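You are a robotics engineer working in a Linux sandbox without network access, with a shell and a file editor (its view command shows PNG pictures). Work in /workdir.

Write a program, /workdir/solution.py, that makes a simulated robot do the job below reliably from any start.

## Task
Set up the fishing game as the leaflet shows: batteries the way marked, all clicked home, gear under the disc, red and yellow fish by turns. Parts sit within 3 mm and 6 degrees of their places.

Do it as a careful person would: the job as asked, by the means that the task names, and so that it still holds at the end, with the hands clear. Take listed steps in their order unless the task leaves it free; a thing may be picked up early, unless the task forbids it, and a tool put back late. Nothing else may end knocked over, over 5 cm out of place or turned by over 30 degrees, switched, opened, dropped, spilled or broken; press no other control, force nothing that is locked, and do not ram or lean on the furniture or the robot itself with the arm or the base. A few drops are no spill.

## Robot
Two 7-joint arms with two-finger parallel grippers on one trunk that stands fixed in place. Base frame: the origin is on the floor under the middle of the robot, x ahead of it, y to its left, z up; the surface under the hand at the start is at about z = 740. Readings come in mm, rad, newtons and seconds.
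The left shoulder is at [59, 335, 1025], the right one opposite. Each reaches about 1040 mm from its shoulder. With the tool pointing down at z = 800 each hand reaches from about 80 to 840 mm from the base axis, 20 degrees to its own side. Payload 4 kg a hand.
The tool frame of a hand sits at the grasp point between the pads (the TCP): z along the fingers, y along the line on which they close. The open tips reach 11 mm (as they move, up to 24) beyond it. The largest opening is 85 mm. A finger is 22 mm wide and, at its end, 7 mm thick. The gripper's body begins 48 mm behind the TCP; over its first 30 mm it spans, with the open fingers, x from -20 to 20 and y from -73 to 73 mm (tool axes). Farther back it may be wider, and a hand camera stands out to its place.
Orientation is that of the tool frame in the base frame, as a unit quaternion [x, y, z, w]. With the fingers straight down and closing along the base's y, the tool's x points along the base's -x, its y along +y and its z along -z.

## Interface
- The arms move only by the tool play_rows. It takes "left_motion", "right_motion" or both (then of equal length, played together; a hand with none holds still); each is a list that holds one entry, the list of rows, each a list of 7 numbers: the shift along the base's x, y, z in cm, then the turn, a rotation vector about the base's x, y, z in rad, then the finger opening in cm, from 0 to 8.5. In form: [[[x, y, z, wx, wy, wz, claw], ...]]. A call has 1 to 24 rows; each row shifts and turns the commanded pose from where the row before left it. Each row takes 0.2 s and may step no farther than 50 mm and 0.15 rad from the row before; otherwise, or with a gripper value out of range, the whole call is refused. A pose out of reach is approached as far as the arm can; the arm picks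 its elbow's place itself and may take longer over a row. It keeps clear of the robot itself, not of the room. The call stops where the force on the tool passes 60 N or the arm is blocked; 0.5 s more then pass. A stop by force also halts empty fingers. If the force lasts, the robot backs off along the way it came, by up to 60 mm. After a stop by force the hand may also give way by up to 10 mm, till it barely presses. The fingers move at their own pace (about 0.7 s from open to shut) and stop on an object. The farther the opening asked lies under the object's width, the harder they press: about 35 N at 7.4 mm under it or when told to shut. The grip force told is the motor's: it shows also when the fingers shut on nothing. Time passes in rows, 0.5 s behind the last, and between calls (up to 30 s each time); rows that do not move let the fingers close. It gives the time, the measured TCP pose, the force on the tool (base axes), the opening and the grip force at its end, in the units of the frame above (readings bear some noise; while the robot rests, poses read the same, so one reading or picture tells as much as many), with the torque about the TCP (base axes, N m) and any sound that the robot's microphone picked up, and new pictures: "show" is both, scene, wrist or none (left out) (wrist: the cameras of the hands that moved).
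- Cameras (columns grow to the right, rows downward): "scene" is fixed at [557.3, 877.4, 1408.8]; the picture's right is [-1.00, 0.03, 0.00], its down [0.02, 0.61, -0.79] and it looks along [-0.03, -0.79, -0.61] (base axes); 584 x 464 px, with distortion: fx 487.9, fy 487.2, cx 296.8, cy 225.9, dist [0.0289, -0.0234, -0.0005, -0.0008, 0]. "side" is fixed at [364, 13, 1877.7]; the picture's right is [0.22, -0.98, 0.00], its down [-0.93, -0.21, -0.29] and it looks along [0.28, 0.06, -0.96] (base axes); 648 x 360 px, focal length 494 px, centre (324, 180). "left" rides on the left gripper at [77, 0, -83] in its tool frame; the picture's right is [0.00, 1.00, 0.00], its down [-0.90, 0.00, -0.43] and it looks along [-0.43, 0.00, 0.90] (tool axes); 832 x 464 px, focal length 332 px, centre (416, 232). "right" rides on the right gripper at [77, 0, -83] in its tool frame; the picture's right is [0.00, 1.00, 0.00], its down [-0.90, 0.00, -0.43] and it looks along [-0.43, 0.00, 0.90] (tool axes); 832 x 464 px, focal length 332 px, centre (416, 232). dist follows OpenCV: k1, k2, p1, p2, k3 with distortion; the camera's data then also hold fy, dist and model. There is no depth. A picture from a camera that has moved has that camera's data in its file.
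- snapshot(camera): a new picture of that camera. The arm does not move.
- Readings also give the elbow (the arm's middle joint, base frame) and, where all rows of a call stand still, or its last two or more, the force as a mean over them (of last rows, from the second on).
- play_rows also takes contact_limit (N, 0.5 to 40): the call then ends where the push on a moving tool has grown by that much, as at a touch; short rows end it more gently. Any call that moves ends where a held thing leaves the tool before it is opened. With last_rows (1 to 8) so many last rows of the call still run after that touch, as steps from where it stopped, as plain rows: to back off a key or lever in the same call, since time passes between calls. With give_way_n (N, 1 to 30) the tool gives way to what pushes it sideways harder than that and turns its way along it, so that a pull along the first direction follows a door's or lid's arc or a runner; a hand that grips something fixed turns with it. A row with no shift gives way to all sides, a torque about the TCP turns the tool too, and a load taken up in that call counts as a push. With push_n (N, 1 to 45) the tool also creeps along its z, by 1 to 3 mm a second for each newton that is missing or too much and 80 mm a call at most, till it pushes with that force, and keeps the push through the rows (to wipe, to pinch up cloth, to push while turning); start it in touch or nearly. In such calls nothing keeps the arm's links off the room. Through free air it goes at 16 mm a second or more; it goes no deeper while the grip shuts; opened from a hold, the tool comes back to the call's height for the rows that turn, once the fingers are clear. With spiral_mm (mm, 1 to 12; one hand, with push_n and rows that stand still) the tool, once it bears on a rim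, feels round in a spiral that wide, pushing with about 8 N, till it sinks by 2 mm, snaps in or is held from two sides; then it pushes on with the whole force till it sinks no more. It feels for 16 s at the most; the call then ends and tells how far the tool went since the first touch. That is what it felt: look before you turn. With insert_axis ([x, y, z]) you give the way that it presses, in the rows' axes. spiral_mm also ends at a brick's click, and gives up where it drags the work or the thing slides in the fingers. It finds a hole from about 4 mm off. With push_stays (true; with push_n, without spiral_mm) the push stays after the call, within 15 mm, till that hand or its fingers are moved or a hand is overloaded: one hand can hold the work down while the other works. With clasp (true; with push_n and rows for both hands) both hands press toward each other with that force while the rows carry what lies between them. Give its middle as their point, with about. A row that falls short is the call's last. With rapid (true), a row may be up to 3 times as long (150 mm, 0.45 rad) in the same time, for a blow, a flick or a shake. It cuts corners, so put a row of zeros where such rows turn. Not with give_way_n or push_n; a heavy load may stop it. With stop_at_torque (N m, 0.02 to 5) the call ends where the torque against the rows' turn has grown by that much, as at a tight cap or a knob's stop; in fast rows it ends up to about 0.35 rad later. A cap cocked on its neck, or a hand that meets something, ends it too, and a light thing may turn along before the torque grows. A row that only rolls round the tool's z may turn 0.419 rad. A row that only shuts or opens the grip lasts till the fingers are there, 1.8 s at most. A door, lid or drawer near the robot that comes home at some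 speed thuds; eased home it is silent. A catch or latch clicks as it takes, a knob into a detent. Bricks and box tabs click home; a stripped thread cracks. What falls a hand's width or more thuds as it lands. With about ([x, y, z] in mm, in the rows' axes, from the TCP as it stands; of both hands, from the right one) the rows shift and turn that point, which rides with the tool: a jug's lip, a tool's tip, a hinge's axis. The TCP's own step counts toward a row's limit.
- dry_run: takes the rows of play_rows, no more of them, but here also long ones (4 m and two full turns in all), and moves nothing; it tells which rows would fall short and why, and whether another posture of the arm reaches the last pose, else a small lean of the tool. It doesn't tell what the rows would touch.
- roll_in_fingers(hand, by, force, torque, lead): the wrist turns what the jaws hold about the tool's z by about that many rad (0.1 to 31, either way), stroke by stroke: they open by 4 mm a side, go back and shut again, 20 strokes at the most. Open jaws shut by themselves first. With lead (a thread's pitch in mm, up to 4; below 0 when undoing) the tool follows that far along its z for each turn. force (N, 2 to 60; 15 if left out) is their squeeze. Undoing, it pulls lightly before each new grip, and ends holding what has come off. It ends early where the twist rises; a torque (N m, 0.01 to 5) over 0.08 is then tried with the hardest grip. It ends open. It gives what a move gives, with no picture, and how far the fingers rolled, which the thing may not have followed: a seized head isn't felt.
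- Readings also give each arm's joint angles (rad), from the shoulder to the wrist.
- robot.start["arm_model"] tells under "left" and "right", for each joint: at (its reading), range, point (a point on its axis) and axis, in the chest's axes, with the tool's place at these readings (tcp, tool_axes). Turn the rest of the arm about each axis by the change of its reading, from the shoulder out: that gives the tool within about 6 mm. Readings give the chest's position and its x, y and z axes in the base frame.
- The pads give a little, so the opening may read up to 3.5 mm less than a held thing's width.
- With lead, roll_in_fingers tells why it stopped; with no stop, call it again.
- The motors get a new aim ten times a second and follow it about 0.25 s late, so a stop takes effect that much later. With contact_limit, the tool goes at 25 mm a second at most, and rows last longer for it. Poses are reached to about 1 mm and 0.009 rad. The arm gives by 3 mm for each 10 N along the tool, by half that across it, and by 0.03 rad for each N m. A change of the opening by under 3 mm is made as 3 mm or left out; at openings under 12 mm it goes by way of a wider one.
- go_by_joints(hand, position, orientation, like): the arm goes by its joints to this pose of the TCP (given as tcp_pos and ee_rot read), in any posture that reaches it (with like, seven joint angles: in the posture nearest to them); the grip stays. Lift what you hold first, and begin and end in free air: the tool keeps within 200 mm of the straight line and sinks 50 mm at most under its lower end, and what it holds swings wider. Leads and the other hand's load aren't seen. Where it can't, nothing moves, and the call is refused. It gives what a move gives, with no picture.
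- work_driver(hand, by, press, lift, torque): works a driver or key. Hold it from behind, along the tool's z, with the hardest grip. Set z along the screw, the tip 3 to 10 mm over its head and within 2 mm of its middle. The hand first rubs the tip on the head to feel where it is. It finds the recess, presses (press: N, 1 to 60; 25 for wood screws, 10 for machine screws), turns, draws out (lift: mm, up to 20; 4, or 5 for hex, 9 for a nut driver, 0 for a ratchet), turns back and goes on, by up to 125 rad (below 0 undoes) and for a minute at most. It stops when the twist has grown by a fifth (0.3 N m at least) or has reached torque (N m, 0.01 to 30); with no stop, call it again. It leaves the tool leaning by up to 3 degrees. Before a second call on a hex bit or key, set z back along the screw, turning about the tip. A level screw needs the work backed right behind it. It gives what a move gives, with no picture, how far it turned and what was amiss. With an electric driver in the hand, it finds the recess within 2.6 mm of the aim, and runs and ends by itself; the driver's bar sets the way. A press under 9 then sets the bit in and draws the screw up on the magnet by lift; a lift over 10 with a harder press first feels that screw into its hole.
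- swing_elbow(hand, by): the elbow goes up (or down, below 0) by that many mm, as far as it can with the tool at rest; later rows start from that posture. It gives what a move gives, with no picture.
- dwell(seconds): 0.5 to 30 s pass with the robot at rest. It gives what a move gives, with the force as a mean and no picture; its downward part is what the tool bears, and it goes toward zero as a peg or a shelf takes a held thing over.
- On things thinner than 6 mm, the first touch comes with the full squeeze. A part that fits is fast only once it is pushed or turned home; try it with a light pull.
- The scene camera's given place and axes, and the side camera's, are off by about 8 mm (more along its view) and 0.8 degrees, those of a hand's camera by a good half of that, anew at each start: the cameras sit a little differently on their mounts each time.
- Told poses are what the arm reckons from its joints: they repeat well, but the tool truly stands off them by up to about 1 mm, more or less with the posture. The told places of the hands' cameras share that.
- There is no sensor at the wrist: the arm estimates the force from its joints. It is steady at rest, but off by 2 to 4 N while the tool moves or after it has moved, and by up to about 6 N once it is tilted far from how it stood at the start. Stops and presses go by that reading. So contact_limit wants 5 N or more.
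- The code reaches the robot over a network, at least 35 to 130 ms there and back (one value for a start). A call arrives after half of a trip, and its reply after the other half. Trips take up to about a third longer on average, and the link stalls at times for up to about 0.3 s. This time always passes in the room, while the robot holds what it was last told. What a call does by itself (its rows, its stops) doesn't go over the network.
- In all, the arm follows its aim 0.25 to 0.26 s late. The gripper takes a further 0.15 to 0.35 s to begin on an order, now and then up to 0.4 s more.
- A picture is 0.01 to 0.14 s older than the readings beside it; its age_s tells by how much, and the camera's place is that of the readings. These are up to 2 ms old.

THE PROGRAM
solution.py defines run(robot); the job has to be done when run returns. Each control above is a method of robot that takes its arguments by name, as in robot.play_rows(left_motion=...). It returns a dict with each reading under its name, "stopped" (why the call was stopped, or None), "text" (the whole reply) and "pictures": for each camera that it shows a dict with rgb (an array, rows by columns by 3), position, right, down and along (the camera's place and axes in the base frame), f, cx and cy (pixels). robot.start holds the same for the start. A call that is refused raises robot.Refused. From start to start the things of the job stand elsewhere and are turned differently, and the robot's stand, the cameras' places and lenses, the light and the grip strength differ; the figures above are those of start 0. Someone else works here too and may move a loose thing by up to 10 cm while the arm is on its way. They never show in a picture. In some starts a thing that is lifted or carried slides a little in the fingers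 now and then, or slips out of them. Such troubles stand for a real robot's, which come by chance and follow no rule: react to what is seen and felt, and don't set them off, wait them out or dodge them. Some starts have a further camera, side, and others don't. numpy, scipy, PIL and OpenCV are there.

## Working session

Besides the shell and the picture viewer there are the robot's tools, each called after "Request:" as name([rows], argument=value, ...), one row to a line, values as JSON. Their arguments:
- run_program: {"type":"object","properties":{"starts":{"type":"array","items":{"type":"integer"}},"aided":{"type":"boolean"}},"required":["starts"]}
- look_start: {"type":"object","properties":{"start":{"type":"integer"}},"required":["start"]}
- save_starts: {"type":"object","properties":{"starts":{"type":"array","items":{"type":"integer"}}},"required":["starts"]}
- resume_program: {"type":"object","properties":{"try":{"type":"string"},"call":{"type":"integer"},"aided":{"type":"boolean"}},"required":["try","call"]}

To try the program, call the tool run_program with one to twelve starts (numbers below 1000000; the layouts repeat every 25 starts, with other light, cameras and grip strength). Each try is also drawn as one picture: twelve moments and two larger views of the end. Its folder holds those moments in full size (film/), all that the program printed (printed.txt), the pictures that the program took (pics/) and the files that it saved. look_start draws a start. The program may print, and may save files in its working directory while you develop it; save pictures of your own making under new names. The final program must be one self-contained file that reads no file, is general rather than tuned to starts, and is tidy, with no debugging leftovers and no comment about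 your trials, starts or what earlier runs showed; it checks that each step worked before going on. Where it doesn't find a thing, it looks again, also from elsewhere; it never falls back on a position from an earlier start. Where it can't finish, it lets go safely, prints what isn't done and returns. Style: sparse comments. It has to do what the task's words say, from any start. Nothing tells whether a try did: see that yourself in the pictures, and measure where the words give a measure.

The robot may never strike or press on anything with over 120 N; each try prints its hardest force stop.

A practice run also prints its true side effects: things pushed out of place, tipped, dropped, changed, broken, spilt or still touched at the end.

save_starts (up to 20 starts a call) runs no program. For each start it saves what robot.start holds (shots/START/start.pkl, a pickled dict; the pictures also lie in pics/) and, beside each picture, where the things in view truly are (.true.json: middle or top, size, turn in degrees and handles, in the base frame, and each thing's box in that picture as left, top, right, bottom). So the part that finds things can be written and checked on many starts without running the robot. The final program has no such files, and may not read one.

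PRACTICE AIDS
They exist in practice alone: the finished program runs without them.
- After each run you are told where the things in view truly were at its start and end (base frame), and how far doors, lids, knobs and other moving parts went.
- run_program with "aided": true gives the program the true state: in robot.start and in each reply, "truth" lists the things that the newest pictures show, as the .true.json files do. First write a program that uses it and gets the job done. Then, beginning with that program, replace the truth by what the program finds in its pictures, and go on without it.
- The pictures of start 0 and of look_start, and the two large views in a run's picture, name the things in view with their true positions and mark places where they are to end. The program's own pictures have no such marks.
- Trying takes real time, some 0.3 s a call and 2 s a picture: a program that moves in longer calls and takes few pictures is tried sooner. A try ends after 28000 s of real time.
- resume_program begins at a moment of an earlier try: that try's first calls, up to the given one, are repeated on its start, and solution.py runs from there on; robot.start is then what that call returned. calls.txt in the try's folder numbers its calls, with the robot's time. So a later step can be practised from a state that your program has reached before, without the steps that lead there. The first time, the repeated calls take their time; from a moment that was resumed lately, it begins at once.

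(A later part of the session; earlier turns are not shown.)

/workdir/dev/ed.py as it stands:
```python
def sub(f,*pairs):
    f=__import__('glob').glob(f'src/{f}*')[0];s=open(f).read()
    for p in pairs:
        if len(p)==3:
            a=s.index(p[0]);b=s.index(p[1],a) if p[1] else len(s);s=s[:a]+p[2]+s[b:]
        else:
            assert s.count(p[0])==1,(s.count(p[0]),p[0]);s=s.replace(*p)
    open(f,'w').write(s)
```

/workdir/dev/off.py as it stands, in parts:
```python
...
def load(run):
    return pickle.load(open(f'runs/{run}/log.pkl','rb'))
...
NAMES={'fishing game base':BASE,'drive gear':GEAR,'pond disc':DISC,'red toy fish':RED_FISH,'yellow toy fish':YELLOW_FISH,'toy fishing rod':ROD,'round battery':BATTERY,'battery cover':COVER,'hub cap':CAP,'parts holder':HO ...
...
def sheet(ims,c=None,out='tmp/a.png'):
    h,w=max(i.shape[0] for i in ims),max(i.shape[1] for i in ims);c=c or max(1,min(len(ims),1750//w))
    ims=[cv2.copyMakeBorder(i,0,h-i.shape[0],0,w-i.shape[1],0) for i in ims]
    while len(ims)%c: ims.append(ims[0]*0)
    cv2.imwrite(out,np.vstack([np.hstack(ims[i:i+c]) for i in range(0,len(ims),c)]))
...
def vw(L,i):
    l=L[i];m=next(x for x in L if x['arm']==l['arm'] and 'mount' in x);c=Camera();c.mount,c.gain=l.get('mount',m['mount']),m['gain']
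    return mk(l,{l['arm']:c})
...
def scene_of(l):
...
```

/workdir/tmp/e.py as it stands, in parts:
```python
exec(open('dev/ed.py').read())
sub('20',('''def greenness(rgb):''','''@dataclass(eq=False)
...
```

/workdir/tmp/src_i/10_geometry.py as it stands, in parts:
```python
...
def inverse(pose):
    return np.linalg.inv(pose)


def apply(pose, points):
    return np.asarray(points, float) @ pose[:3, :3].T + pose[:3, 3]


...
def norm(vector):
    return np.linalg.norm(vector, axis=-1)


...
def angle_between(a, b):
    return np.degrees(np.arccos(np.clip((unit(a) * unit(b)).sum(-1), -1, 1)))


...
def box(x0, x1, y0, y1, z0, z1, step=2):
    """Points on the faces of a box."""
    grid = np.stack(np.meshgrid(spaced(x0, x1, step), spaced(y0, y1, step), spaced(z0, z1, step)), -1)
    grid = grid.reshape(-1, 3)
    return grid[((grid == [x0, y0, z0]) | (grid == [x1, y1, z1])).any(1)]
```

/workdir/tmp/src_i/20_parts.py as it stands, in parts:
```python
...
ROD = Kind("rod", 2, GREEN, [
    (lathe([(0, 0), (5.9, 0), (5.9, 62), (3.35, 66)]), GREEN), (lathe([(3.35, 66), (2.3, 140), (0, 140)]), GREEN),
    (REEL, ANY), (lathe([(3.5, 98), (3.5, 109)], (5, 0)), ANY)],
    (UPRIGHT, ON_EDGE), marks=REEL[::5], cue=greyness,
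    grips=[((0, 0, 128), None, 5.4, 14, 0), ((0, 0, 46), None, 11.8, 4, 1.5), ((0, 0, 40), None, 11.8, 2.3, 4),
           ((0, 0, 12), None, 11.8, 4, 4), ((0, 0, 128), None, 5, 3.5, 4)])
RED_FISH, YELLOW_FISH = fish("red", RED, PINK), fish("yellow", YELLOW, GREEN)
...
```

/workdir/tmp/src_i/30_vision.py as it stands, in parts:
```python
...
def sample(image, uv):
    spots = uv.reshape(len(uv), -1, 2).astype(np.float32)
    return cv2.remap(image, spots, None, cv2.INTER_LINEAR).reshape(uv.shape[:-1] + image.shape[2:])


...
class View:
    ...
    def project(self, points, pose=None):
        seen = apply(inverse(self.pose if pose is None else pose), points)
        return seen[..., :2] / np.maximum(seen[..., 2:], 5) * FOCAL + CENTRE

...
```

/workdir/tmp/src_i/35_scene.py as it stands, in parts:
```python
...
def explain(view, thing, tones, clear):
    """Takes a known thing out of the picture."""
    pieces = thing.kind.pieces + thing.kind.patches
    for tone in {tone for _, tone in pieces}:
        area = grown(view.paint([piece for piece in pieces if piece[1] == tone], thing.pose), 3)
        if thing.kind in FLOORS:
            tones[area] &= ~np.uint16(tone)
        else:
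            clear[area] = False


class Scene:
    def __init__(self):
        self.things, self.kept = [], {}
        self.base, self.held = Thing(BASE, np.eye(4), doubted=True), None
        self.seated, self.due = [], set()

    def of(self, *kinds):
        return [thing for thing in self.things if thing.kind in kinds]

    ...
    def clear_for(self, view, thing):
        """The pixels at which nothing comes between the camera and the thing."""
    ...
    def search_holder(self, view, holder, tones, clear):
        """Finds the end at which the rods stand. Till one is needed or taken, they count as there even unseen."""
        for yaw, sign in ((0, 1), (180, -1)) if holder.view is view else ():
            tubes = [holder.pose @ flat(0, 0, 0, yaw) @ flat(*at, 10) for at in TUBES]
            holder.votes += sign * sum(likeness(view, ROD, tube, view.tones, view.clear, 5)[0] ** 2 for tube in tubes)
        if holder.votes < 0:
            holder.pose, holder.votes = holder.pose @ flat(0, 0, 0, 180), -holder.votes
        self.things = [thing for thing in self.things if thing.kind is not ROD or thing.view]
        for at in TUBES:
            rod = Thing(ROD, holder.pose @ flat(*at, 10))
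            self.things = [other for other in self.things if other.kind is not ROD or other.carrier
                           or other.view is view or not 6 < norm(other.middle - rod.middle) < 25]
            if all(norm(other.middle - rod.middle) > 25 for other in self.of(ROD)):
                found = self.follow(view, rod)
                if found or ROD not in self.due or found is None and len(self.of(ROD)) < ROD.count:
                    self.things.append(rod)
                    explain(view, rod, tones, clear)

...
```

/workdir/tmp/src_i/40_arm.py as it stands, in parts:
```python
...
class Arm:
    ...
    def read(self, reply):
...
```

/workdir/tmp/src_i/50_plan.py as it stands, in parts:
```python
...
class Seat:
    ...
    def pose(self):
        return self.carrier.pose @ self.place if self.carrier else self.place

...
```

```bash
cd /workdir && export OMP_NUM_THREADS=1; python3 - <<'E'
exec(open('dev/ed.py').read())
sub('35', ('''    pieces = thing.kind.pieces + thing.kind.patches
''', '''    pieces = thing.kind.pieces + ([] if isinstance(thing.carrier, Thing) else thing.kind.patches)
'''),
('''        self.seated, self.due = [], set()
''', '''        self.seated, self.due, self.emptied = [], set(), set()
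'''),
('''                if found or ROD not in self.due or found is None and len(self.of(ROD)) < ROD.count:
''', '''                if found is False and ROD in self.due:
                    self.emptied.add(at)
                if found or ROD not in self.due or at not in self.emptied and len(self.of(ROD)) < ROD.count:
'''))
E
cat > tmp/e1.py <<'E'
exec(open('dev/off.py').read())
D = pickle.load(open('tmp/ends.pkl', 'rb')); R = []
for run, i, l in D:
    v = vw([l], 0); sc = scene_of(l)
    for th in sc.of(RED_FISH, YELLOW_FISH):
        T = [t for t in l['truth'] if NAMES.get(t['name']) is th.kind and norm(t['centre'] - th.middle) < 9]
        eye = apply(inverse(th.pose), v.pose[:3, 3]); end = 40 * (eye[2] > 20)
        facing = (abs(eye[2] - 20) - 20) / norm(eye - end * Z)
        if not T or facing < 0.2 or norm(eye) > 400: continue
        pts = box(-12, 12, -12, 12, end, end, 1); pts = np.unique(pts, axis=0)
        uv = v.project(apply(th.pose, pts)); inner = norm(pts[:, :2]) < 8
        if sample(sc.clear_for(v, th).astype(np.float32), uv)[inner].min() < 1: continue
        R.append(dict(run=run, i=i, kind=th.kind.name, tilt=T[0]['tilt'], est=angle_between(th.pose[:3, 2], Z), d=norm(T[0]['centre'] - th.middle), end=end, facing=facing, dist=norm(eye), rgb=sample(v.rgb, uv).reshape(25, 25, 3)))
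pickle.dump(R, open('tmp/faces.pkl', 'wb')); print(len(R))
E
python3 tmp/e1.py
cat > tmp/e2.py <<'E'
exec(open('dev/off.py').read())
R = pickle.load(open('tmp/faces.pkl', 'rb')); rr = norm(np.mgrid[-12:13, -12:13].T)
for r in R:
    s = r['rgb'][..., 0][rr < 8]; r['q'] = np.percentile(s, 20) / np.percentile(s, 85)
    r['wrong'] = r['run'] == '034_start710' and r['kind'] == 'yellow fish' and r['tilt'] > 20 and r['i'] > 129
ims = []
for name, sel in (('up mouth', lambda r: r['tilt'] < 20 and r['est'] < 20 and r['end']), ('lying mouth', lambda r: r['tilt'] > 20 and bool(r['end']) != r['wrong']), ('tail', lambda r: r['tilt'] > 20 and bool(r['end']) == r['wrong'])):
    for lo, hi in ((0.2, 0.35), (0.35, 0.5), (0.5, 1.1)):
        q = [r['q'] for r in R if sel(r) and lo < r['facing'] <= hi]
        if q: print(name, lo, len(q), np.percentile(q, (0, 2, 10, 50, 90, 98, 100)))
    worst = sorted((r for r in R if sel(r) and r['facing'] > 0.35), key=lambda r: r['q'] * (1 if name == 'tail' else -1))[:16]
    print([f"{r['run'][1:3]}:{r['run'][-3:]}p{r['i']} {r['q']:.2f} d{r['d']:.0f}" for r in worst[:8]])
    ims += [cv2.resize(np.uint8(np.clip(r['rgb'] * 300, 0, 255))[..., ::-1], (75, 75)) for r in worst]
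sheet(ims, 16)
E
python3 tmp/e2.py
```

```text
3096
up mouth 0.2 71 [0.18 0.2  0.26 0.43 0.59 0.7  0.78]
up mouth 0.35 74 [0.16 0.18 0.2  0.34 0.44 0.49 0.51]
up mouth 0.5 2387 [0.07 0.14 0.21 0.29 0.39 0.48 0.61]
['34:716p588 0.61 d0', '34:716p1128 0.56 d0', '34:716p540 0.56 d0', '34:716p1404 0.56 d1', '34:716p1308 0.56 d0', '34:716p768 0.55 d1', '34:716p720 0.55 d0', '34:716p948 0.55 d0']
lying mouth 0.2 46 [0.19 0.25 0.32 0.5  0.83 0.97 0.97]
lying mouth 0.35 45 [0.17 0.2  0.28 0.41 0.58 0.8  0.82]
lying mouth 0.5 233 [0.12 0.16 0.2  0.33 0.95 0.98 0.98]
['24:504p249 0.98 d0', '34:710p190 0.98 d1', '34:710p322 0.98 d1', '31:708p101 0.98 d6', '31:708p100 0.98 d7', '24:504p244 0.98 d1', '24:504p245 0.98 d1', '24:504p283 0.98 d2']
tail 0.2 61 [0.3  0.54 0.82 0.89 0.91 0.93 0.99]
tail 0.35 45 [0.15 0.17 0.43 0.9  0.93 0.98 0.99]
tail 0.5 134 [0.16 0.21 0.86 0.93 0.99 0.99 1.  ]
['34:710p123 0.15 d1', '34:710p197 0.16 d3', '34:710p196 0.16 d3', '34:710p124 0.17 d1', '34:710p194 0.20 d0', '34:710p122 0.22 d1', '34:710p195 0.22 d1', '24:504p225 0.28 d3']
```

View /workdir/tmp/a.png

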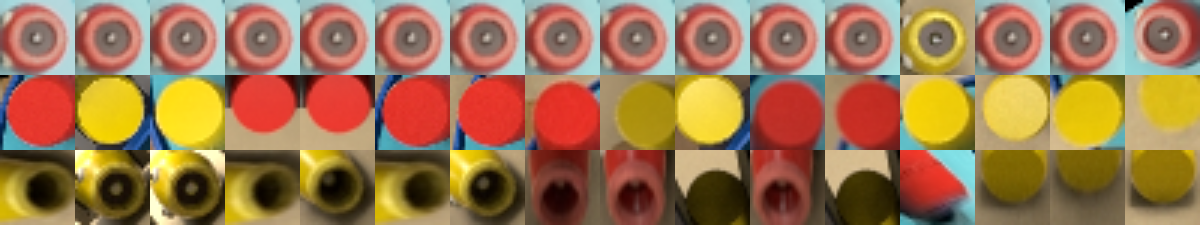

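```bash
cd /workdir && ls && wc -l src/* && cat src/20_parts*
```

```text
__pycache__
build.sh
dev
mont.py
pics
runs
shots
solution.py
src
start0
tmp
tools_layout.py
tools_montage.py
   129 src/10_geometry.py
   162 src/20_parts.py
   240 src/30_vision.py
   534 src/35_scene.py
   156 src/40_arm.py
   294 src/50_plan.py
   543 src/60_job.py
  2058 total
# ---------------------------------------------------------------- shapes

WOOD, PALE, BLACK, RED, PINK, YELLOW, GREEN, TEAL, BLUE, HOLE, ANY = (1 << bit for bit in range(11))
UPRIGHT, ON_SIDE, ON_EDGE, UPSIDE_DOWN = (turn(v) for v in (0 * X, 90 * Y, -90 * X, 180 * X))


def paleness(rgb):
    return rgb.min(-1) / (rgb.max(-1) + 1e-3)


def greyness(rgb):
    return np.clip(paleness(rgb), 0.66, 0.8) * 5


def darkness(rgb):
    return -np.log(rgb.mean(-1) + 0.03)


@dataclass(eq=False)
class Kind:
    """Convex pieces with their tones, in the order in which they cover each other from above.

    Patches are pieces that show without a sharp outline. Marks are points at which a cue is
    high; they tell the turn about z where the outline does not. Grips are (point, closing
    directions or None for any across z, width, how far the tips reach past the point, cost).
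    """
    name: str
    count: int
    tone: int
    pieces: list
    rests: tuple = (UPRIGHT,)
    round: bool = True
    period: float = 360
    patches: tuple = ()
    marks: np.ndarray = None
    cue: object = darkness
    grips: tuple = ()

    def __post_init__(self):
        self.skin = np.vstack([points for points, _ in [*self.pieces, *self.patches]])
        self.pieces, self.patches = ([(corners(points), tone) for points, tone in group]
                                     for group in (self.pieces, self.patches))
        self.hull = corners(self.skin)
        self.middle = (self.hull.min(0) + self.hull.max(0)) / 2 * (Z if self.round else 1)
        self.radius = norm(self.hull - self.middle).max()
        self.spins = wrap(np.arange(0, self.period, 1.5 if self.round else 180), self.period)

    def moved(self, start, end):
        return norm(apply(end, self.hull) - apply(start, self.hull)).max()

    def righting(self, axes):
        """The smallest turn that brings these axes to one of the rests."""
        ups = [turn(Z * yaw) @ rest[2] for rest in self.rests
               for yaw in ([heading(axes[2]) - heading(rest[2])] if self.round else [0, 180])]
        return min((swing(axes @ up, Z) for up in ups), key=norm)

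    def resting(self, axes, place, floor):
        """The pose with these axes whose middle is over the place and whose foot is on the floor."""
        x, y = place[:2] - (axes @ self.middle)[:2]
        return frame((x, y, floor - (self.hull @ axes[2]).min()), axes)


def corners(points):
    return points[ConvexHull(points if np.ptp(points[:, 2]) else points[:, :2]).vertices]


def fish(colour, tone, sheen):
    body = lathe([(0, 0), (10.5, 0), (11.1, 4), (11.7, 10), (12, 18),
                  (12, 26), (10.7, 33), (8.5, 38), (7, 40), (0, 40)])
    eyes = [(*polar(11.6, angle + aside), 30.5) for angle in (-125, -55) for aside in range(-15, 16, 5)]
    return Kind(f"{colour} fish", 3, tone, [(body, tone | sheen), (circle(6.6, 39.9), HOLE)], (UPRIGHT, turn(88 * Y)),
                marks=np.array(eyes), cue=paleness,
                grips=[((0, 0, 24), None, 24, 6, 0), ((0, 0, 20), [Z, -Z], 40, 5, 4)])


SOCKETS = [(146, 64), (146, -64)]
TUBES = [(-28, 51), (28, 51)]
POCKETS = [polar(54, angle) for angle in range(0, 360, 60)]
PLATE = lathe([(0, 8.5), (75, 8.5), (75, 27), (17, 27)])
PLATE[(norm(PLATE[:, None, :2] - POCKETS).min(1) < 13.5) & (PLATE[:, 2] > 12), 2] = 12
REEL = lathe([(0, 2.5), (9, 2.5), (9, 10.5), (0, 10.5)]) @ turn(90 * X).T + 75 * Z
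BASE = Kind("base", 1, BLUE, [
    (np.vstack([box(80.3, 171.7, -79.7, 79.7, 14, 19), box(81.2, 170.8, -78.8, 78.8, 20, 20)]), BLUE),
    (lathe([(81.9, 14), (81.9, 46), (80.3, 48), (77, 48)]), BLUE),
    (box(97, 167, -35, 35, 20, 20), ANY),
    *[(box(x, x + 4.3, -31.5, 31.5, 20, 44), ANY) for x in (102, 157.7)],
    *[(box(102, 162, y - 1.5, y + 1.5, 20, 36), ANY) for y in (-30, 0, 30)],
    *[(lathe([(10.9, 20), (10.9, 50), (7, 50)], at), BLUE) for at in SOCKETS],
    (lathe([(11, 20), (11, 32), (5, 32)]), ANY), (circle(11, 32), PALE),
    (lathe([(5, 32), (5, 70), (3.2, 73), (0, 73)]), ANY), (box(55, 61, -3, 3, 20, 31), ANY)],
    round=False, patches=[(box(-98, 182, -95, 95, 0, 14, 3), WOOD), (lathe([(0, 20), (77, 20)]), BLUE),
                          (box(106, 158, -28, 28, 20, 20), PALE)])
HOLDER = Kind("holder", 1, WOOD, [
    (box(-45, 45, -70, 70, 0, 10), WOOD), *[(lathe([(10, 10), (10, 40), (8, 40)], at), ANY) for at in TUBES]],
    round=False)
LEAFLET = Kind("leaflet", 1, PALE, [(box(0, 300, -212, 212, 0, 2) @ turn(-55 * Y).T, ANY)], round=False)
BATTERY = Kind("battery", 2, RED, [
    (lathe([(0, -24), (12.8, -24), (12.8, 9)]), BLACK), (lathe([(12.8, 9), (12.8, 24), (0, 24)]), RED | PINK)],
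    (ON_SIDE, UPRIGHT, UPSIDE_DOWN), grips=[((0, 0, 0), None, 25.6, 4, 0), ((0, 0, 1), [Z, -Z], 50, 6, 3)])
UPTURNED_BATTERY = Kind("battery", 2, BLACK, [
    (circle(9.5, -24), ANY), (circle(12.8, -24), BLACK), (BATTERY.skin, ANY)], (UPSIDE_DOWN,), grips=BATTERY.grips)
COVER = Kind("cover", 1, YELLOW, [
    (box(-32.8, 32.8, -35, 35, 0, 23), YELLOW | WOOD), (box(-32.8, 32.8, -35, 35, 21, 23), YELLOW),
    (box(-15.5, 15.5, -7, 7, 23, 36), YELLOW)],
    (UPRIGHT, ON_SIDE, ON_EDGE, UPSIDE_DOWN), round=False, period=180,
    grips=[((0, 0, 30), [Y, -Y], 14, 4.5, 0), ((0, 0, 14), [X, -X], 65.6, 8, 2), ((0, 0, 14), [Y, -Y], 70, 8, 2)])
GEAR = Kind("gear", 1, PALE, [
    (lathe([(0, 0), (13.5, 0), (13.5, 11), (0, 11)]), ANY), (circle(12.9, 11), PALE),
    (box(-3.25, 3.25, -3.25, 3.25, 11, 11), HOLE)],
    period=90, marks=box(-2.8, 2.8, -2.8, 2.8, 11, 11, 1), grips=[((0, 0, 7), None, 26.7, 4, 0)])
DISC = Kind("disc", 1, TEAL, [
    (PLATE, TEAL), *[(circle(13, 27, at), HOLE) for at in POCKETS],
    (lathe([(17, 27), (17, 41), (0, 41)]), TEAL), (circle(5.3, 41), HOLE)],
    period=60, marks=np.vstack([circle(11, 27, at, 8) for at in POCKETS]), grips=[((0, 0, 35), None, 34, 5.5, 0)],
    patches=[(lathe([(75, 0), (75, 8.5)]), GREEN)])
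CAP = Kind("hub cap", 1, PINK, [
    (lathe([(0, 0), (14.8, 0), (14.8, 12.5), (7, 15)]), PINK), (lathe([(6.4, 15), (6.4, 17.5), (0, 18)]), YELLOW)],
    (UPRIGHT, ON_SIDE, UPSIDE_DOWN), grips=[((0, 0, 7), None, 29.7, 4, 0), ((0, 0, 11), None, 29.7, 4, 2)])
ROD = Kind("rod", 2, GREEN, [
    (lathe([(0, 0), (5.9, 0), (5.9, 62), (3.35, 66)]), GREEN), (lathe([(3.35, 66), (2.3, 140), (0, 140)]), GREEN),
    (REEL, ANY), (lathe([(3.5, 98), (3.5, 109)], (5, 0)), ANY)],
    (UPRIGHT, ON_EDGE), marks=REEL[::5], cue=greyness,
    grips=[((0, 0, 128), None, 5.4, 14, 0), ((0, 0, 46), None, 11.8, 4, 1.5), ((0, 0, 40), None, 11.8, 2.3, 4),
           ((0, 0, 12), None, 11.8, 4, 4), ((0, 0, 128), None, 5, 3.5, 4)])
RED_FISH, YELLOW_FISH = fish("red", RED, PINK), fish("yellow", YELLOW, GREEN)
FLOORS = [BASE, DISC, HOLDER, COVER]
KINDS = [DISC, HOLDER, COVER, BATTERY, CAP, RED_FISH, YELLOW_FISH, ROD, GEAR]


def tip_reach(width):
    return np.sqrt(57.15 ** 2 - (width / 2 - 5.3) ** 2) - 32.7


def both_sides(pieces):
    return [points * (1, side, 1) for points in pieces for side in (1, -1)]


def pads(width):
    y, z = width / 2, tip_reach(width)
    return both_sides([np.vstack([box(-11, 11, y, y + 6.1, z - 37.5, z - 3.5, 4),
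                                  box(-8.2, 8.2, y, y + 6.1, z, z, 3)])])


@lru_cache(200)
def fingers(width):
    y, z = width / 2, tip_reach(width)
    link = np.vstack([box(-14, 14, y + 14, y + 24, z - 50, z - 48, 7), box(-14, 14, 30, 73, -75, -75, 10)])
    return pads(width) + both_sides([box(-8, 8, y + 5, y + 13, z - 42, z - 7, 4),
                                     box(-12, 12, y, y + 15, z - 70, z - 37, 6), link])


@lru_cache(200)
def hand_hull(width):
    return corners(np.vstack([*fingers(width), WRIST]))


PALM = box(-22, 22, -40, 40, -100, -50, 10)
WRIST = np.vstack([box(-20, 20, -70, 70, -100, -48, 10), box(65, 100, -20, 20, -115, -77, 10),
                   box(-62, -37, -18, 18, -122, -78, 10), box(35, 80, -46, 46, -185, -120, 10),
                   lathe([(38, -85), (38, -135), (46, -140), (46, -355)], step=14)])
```

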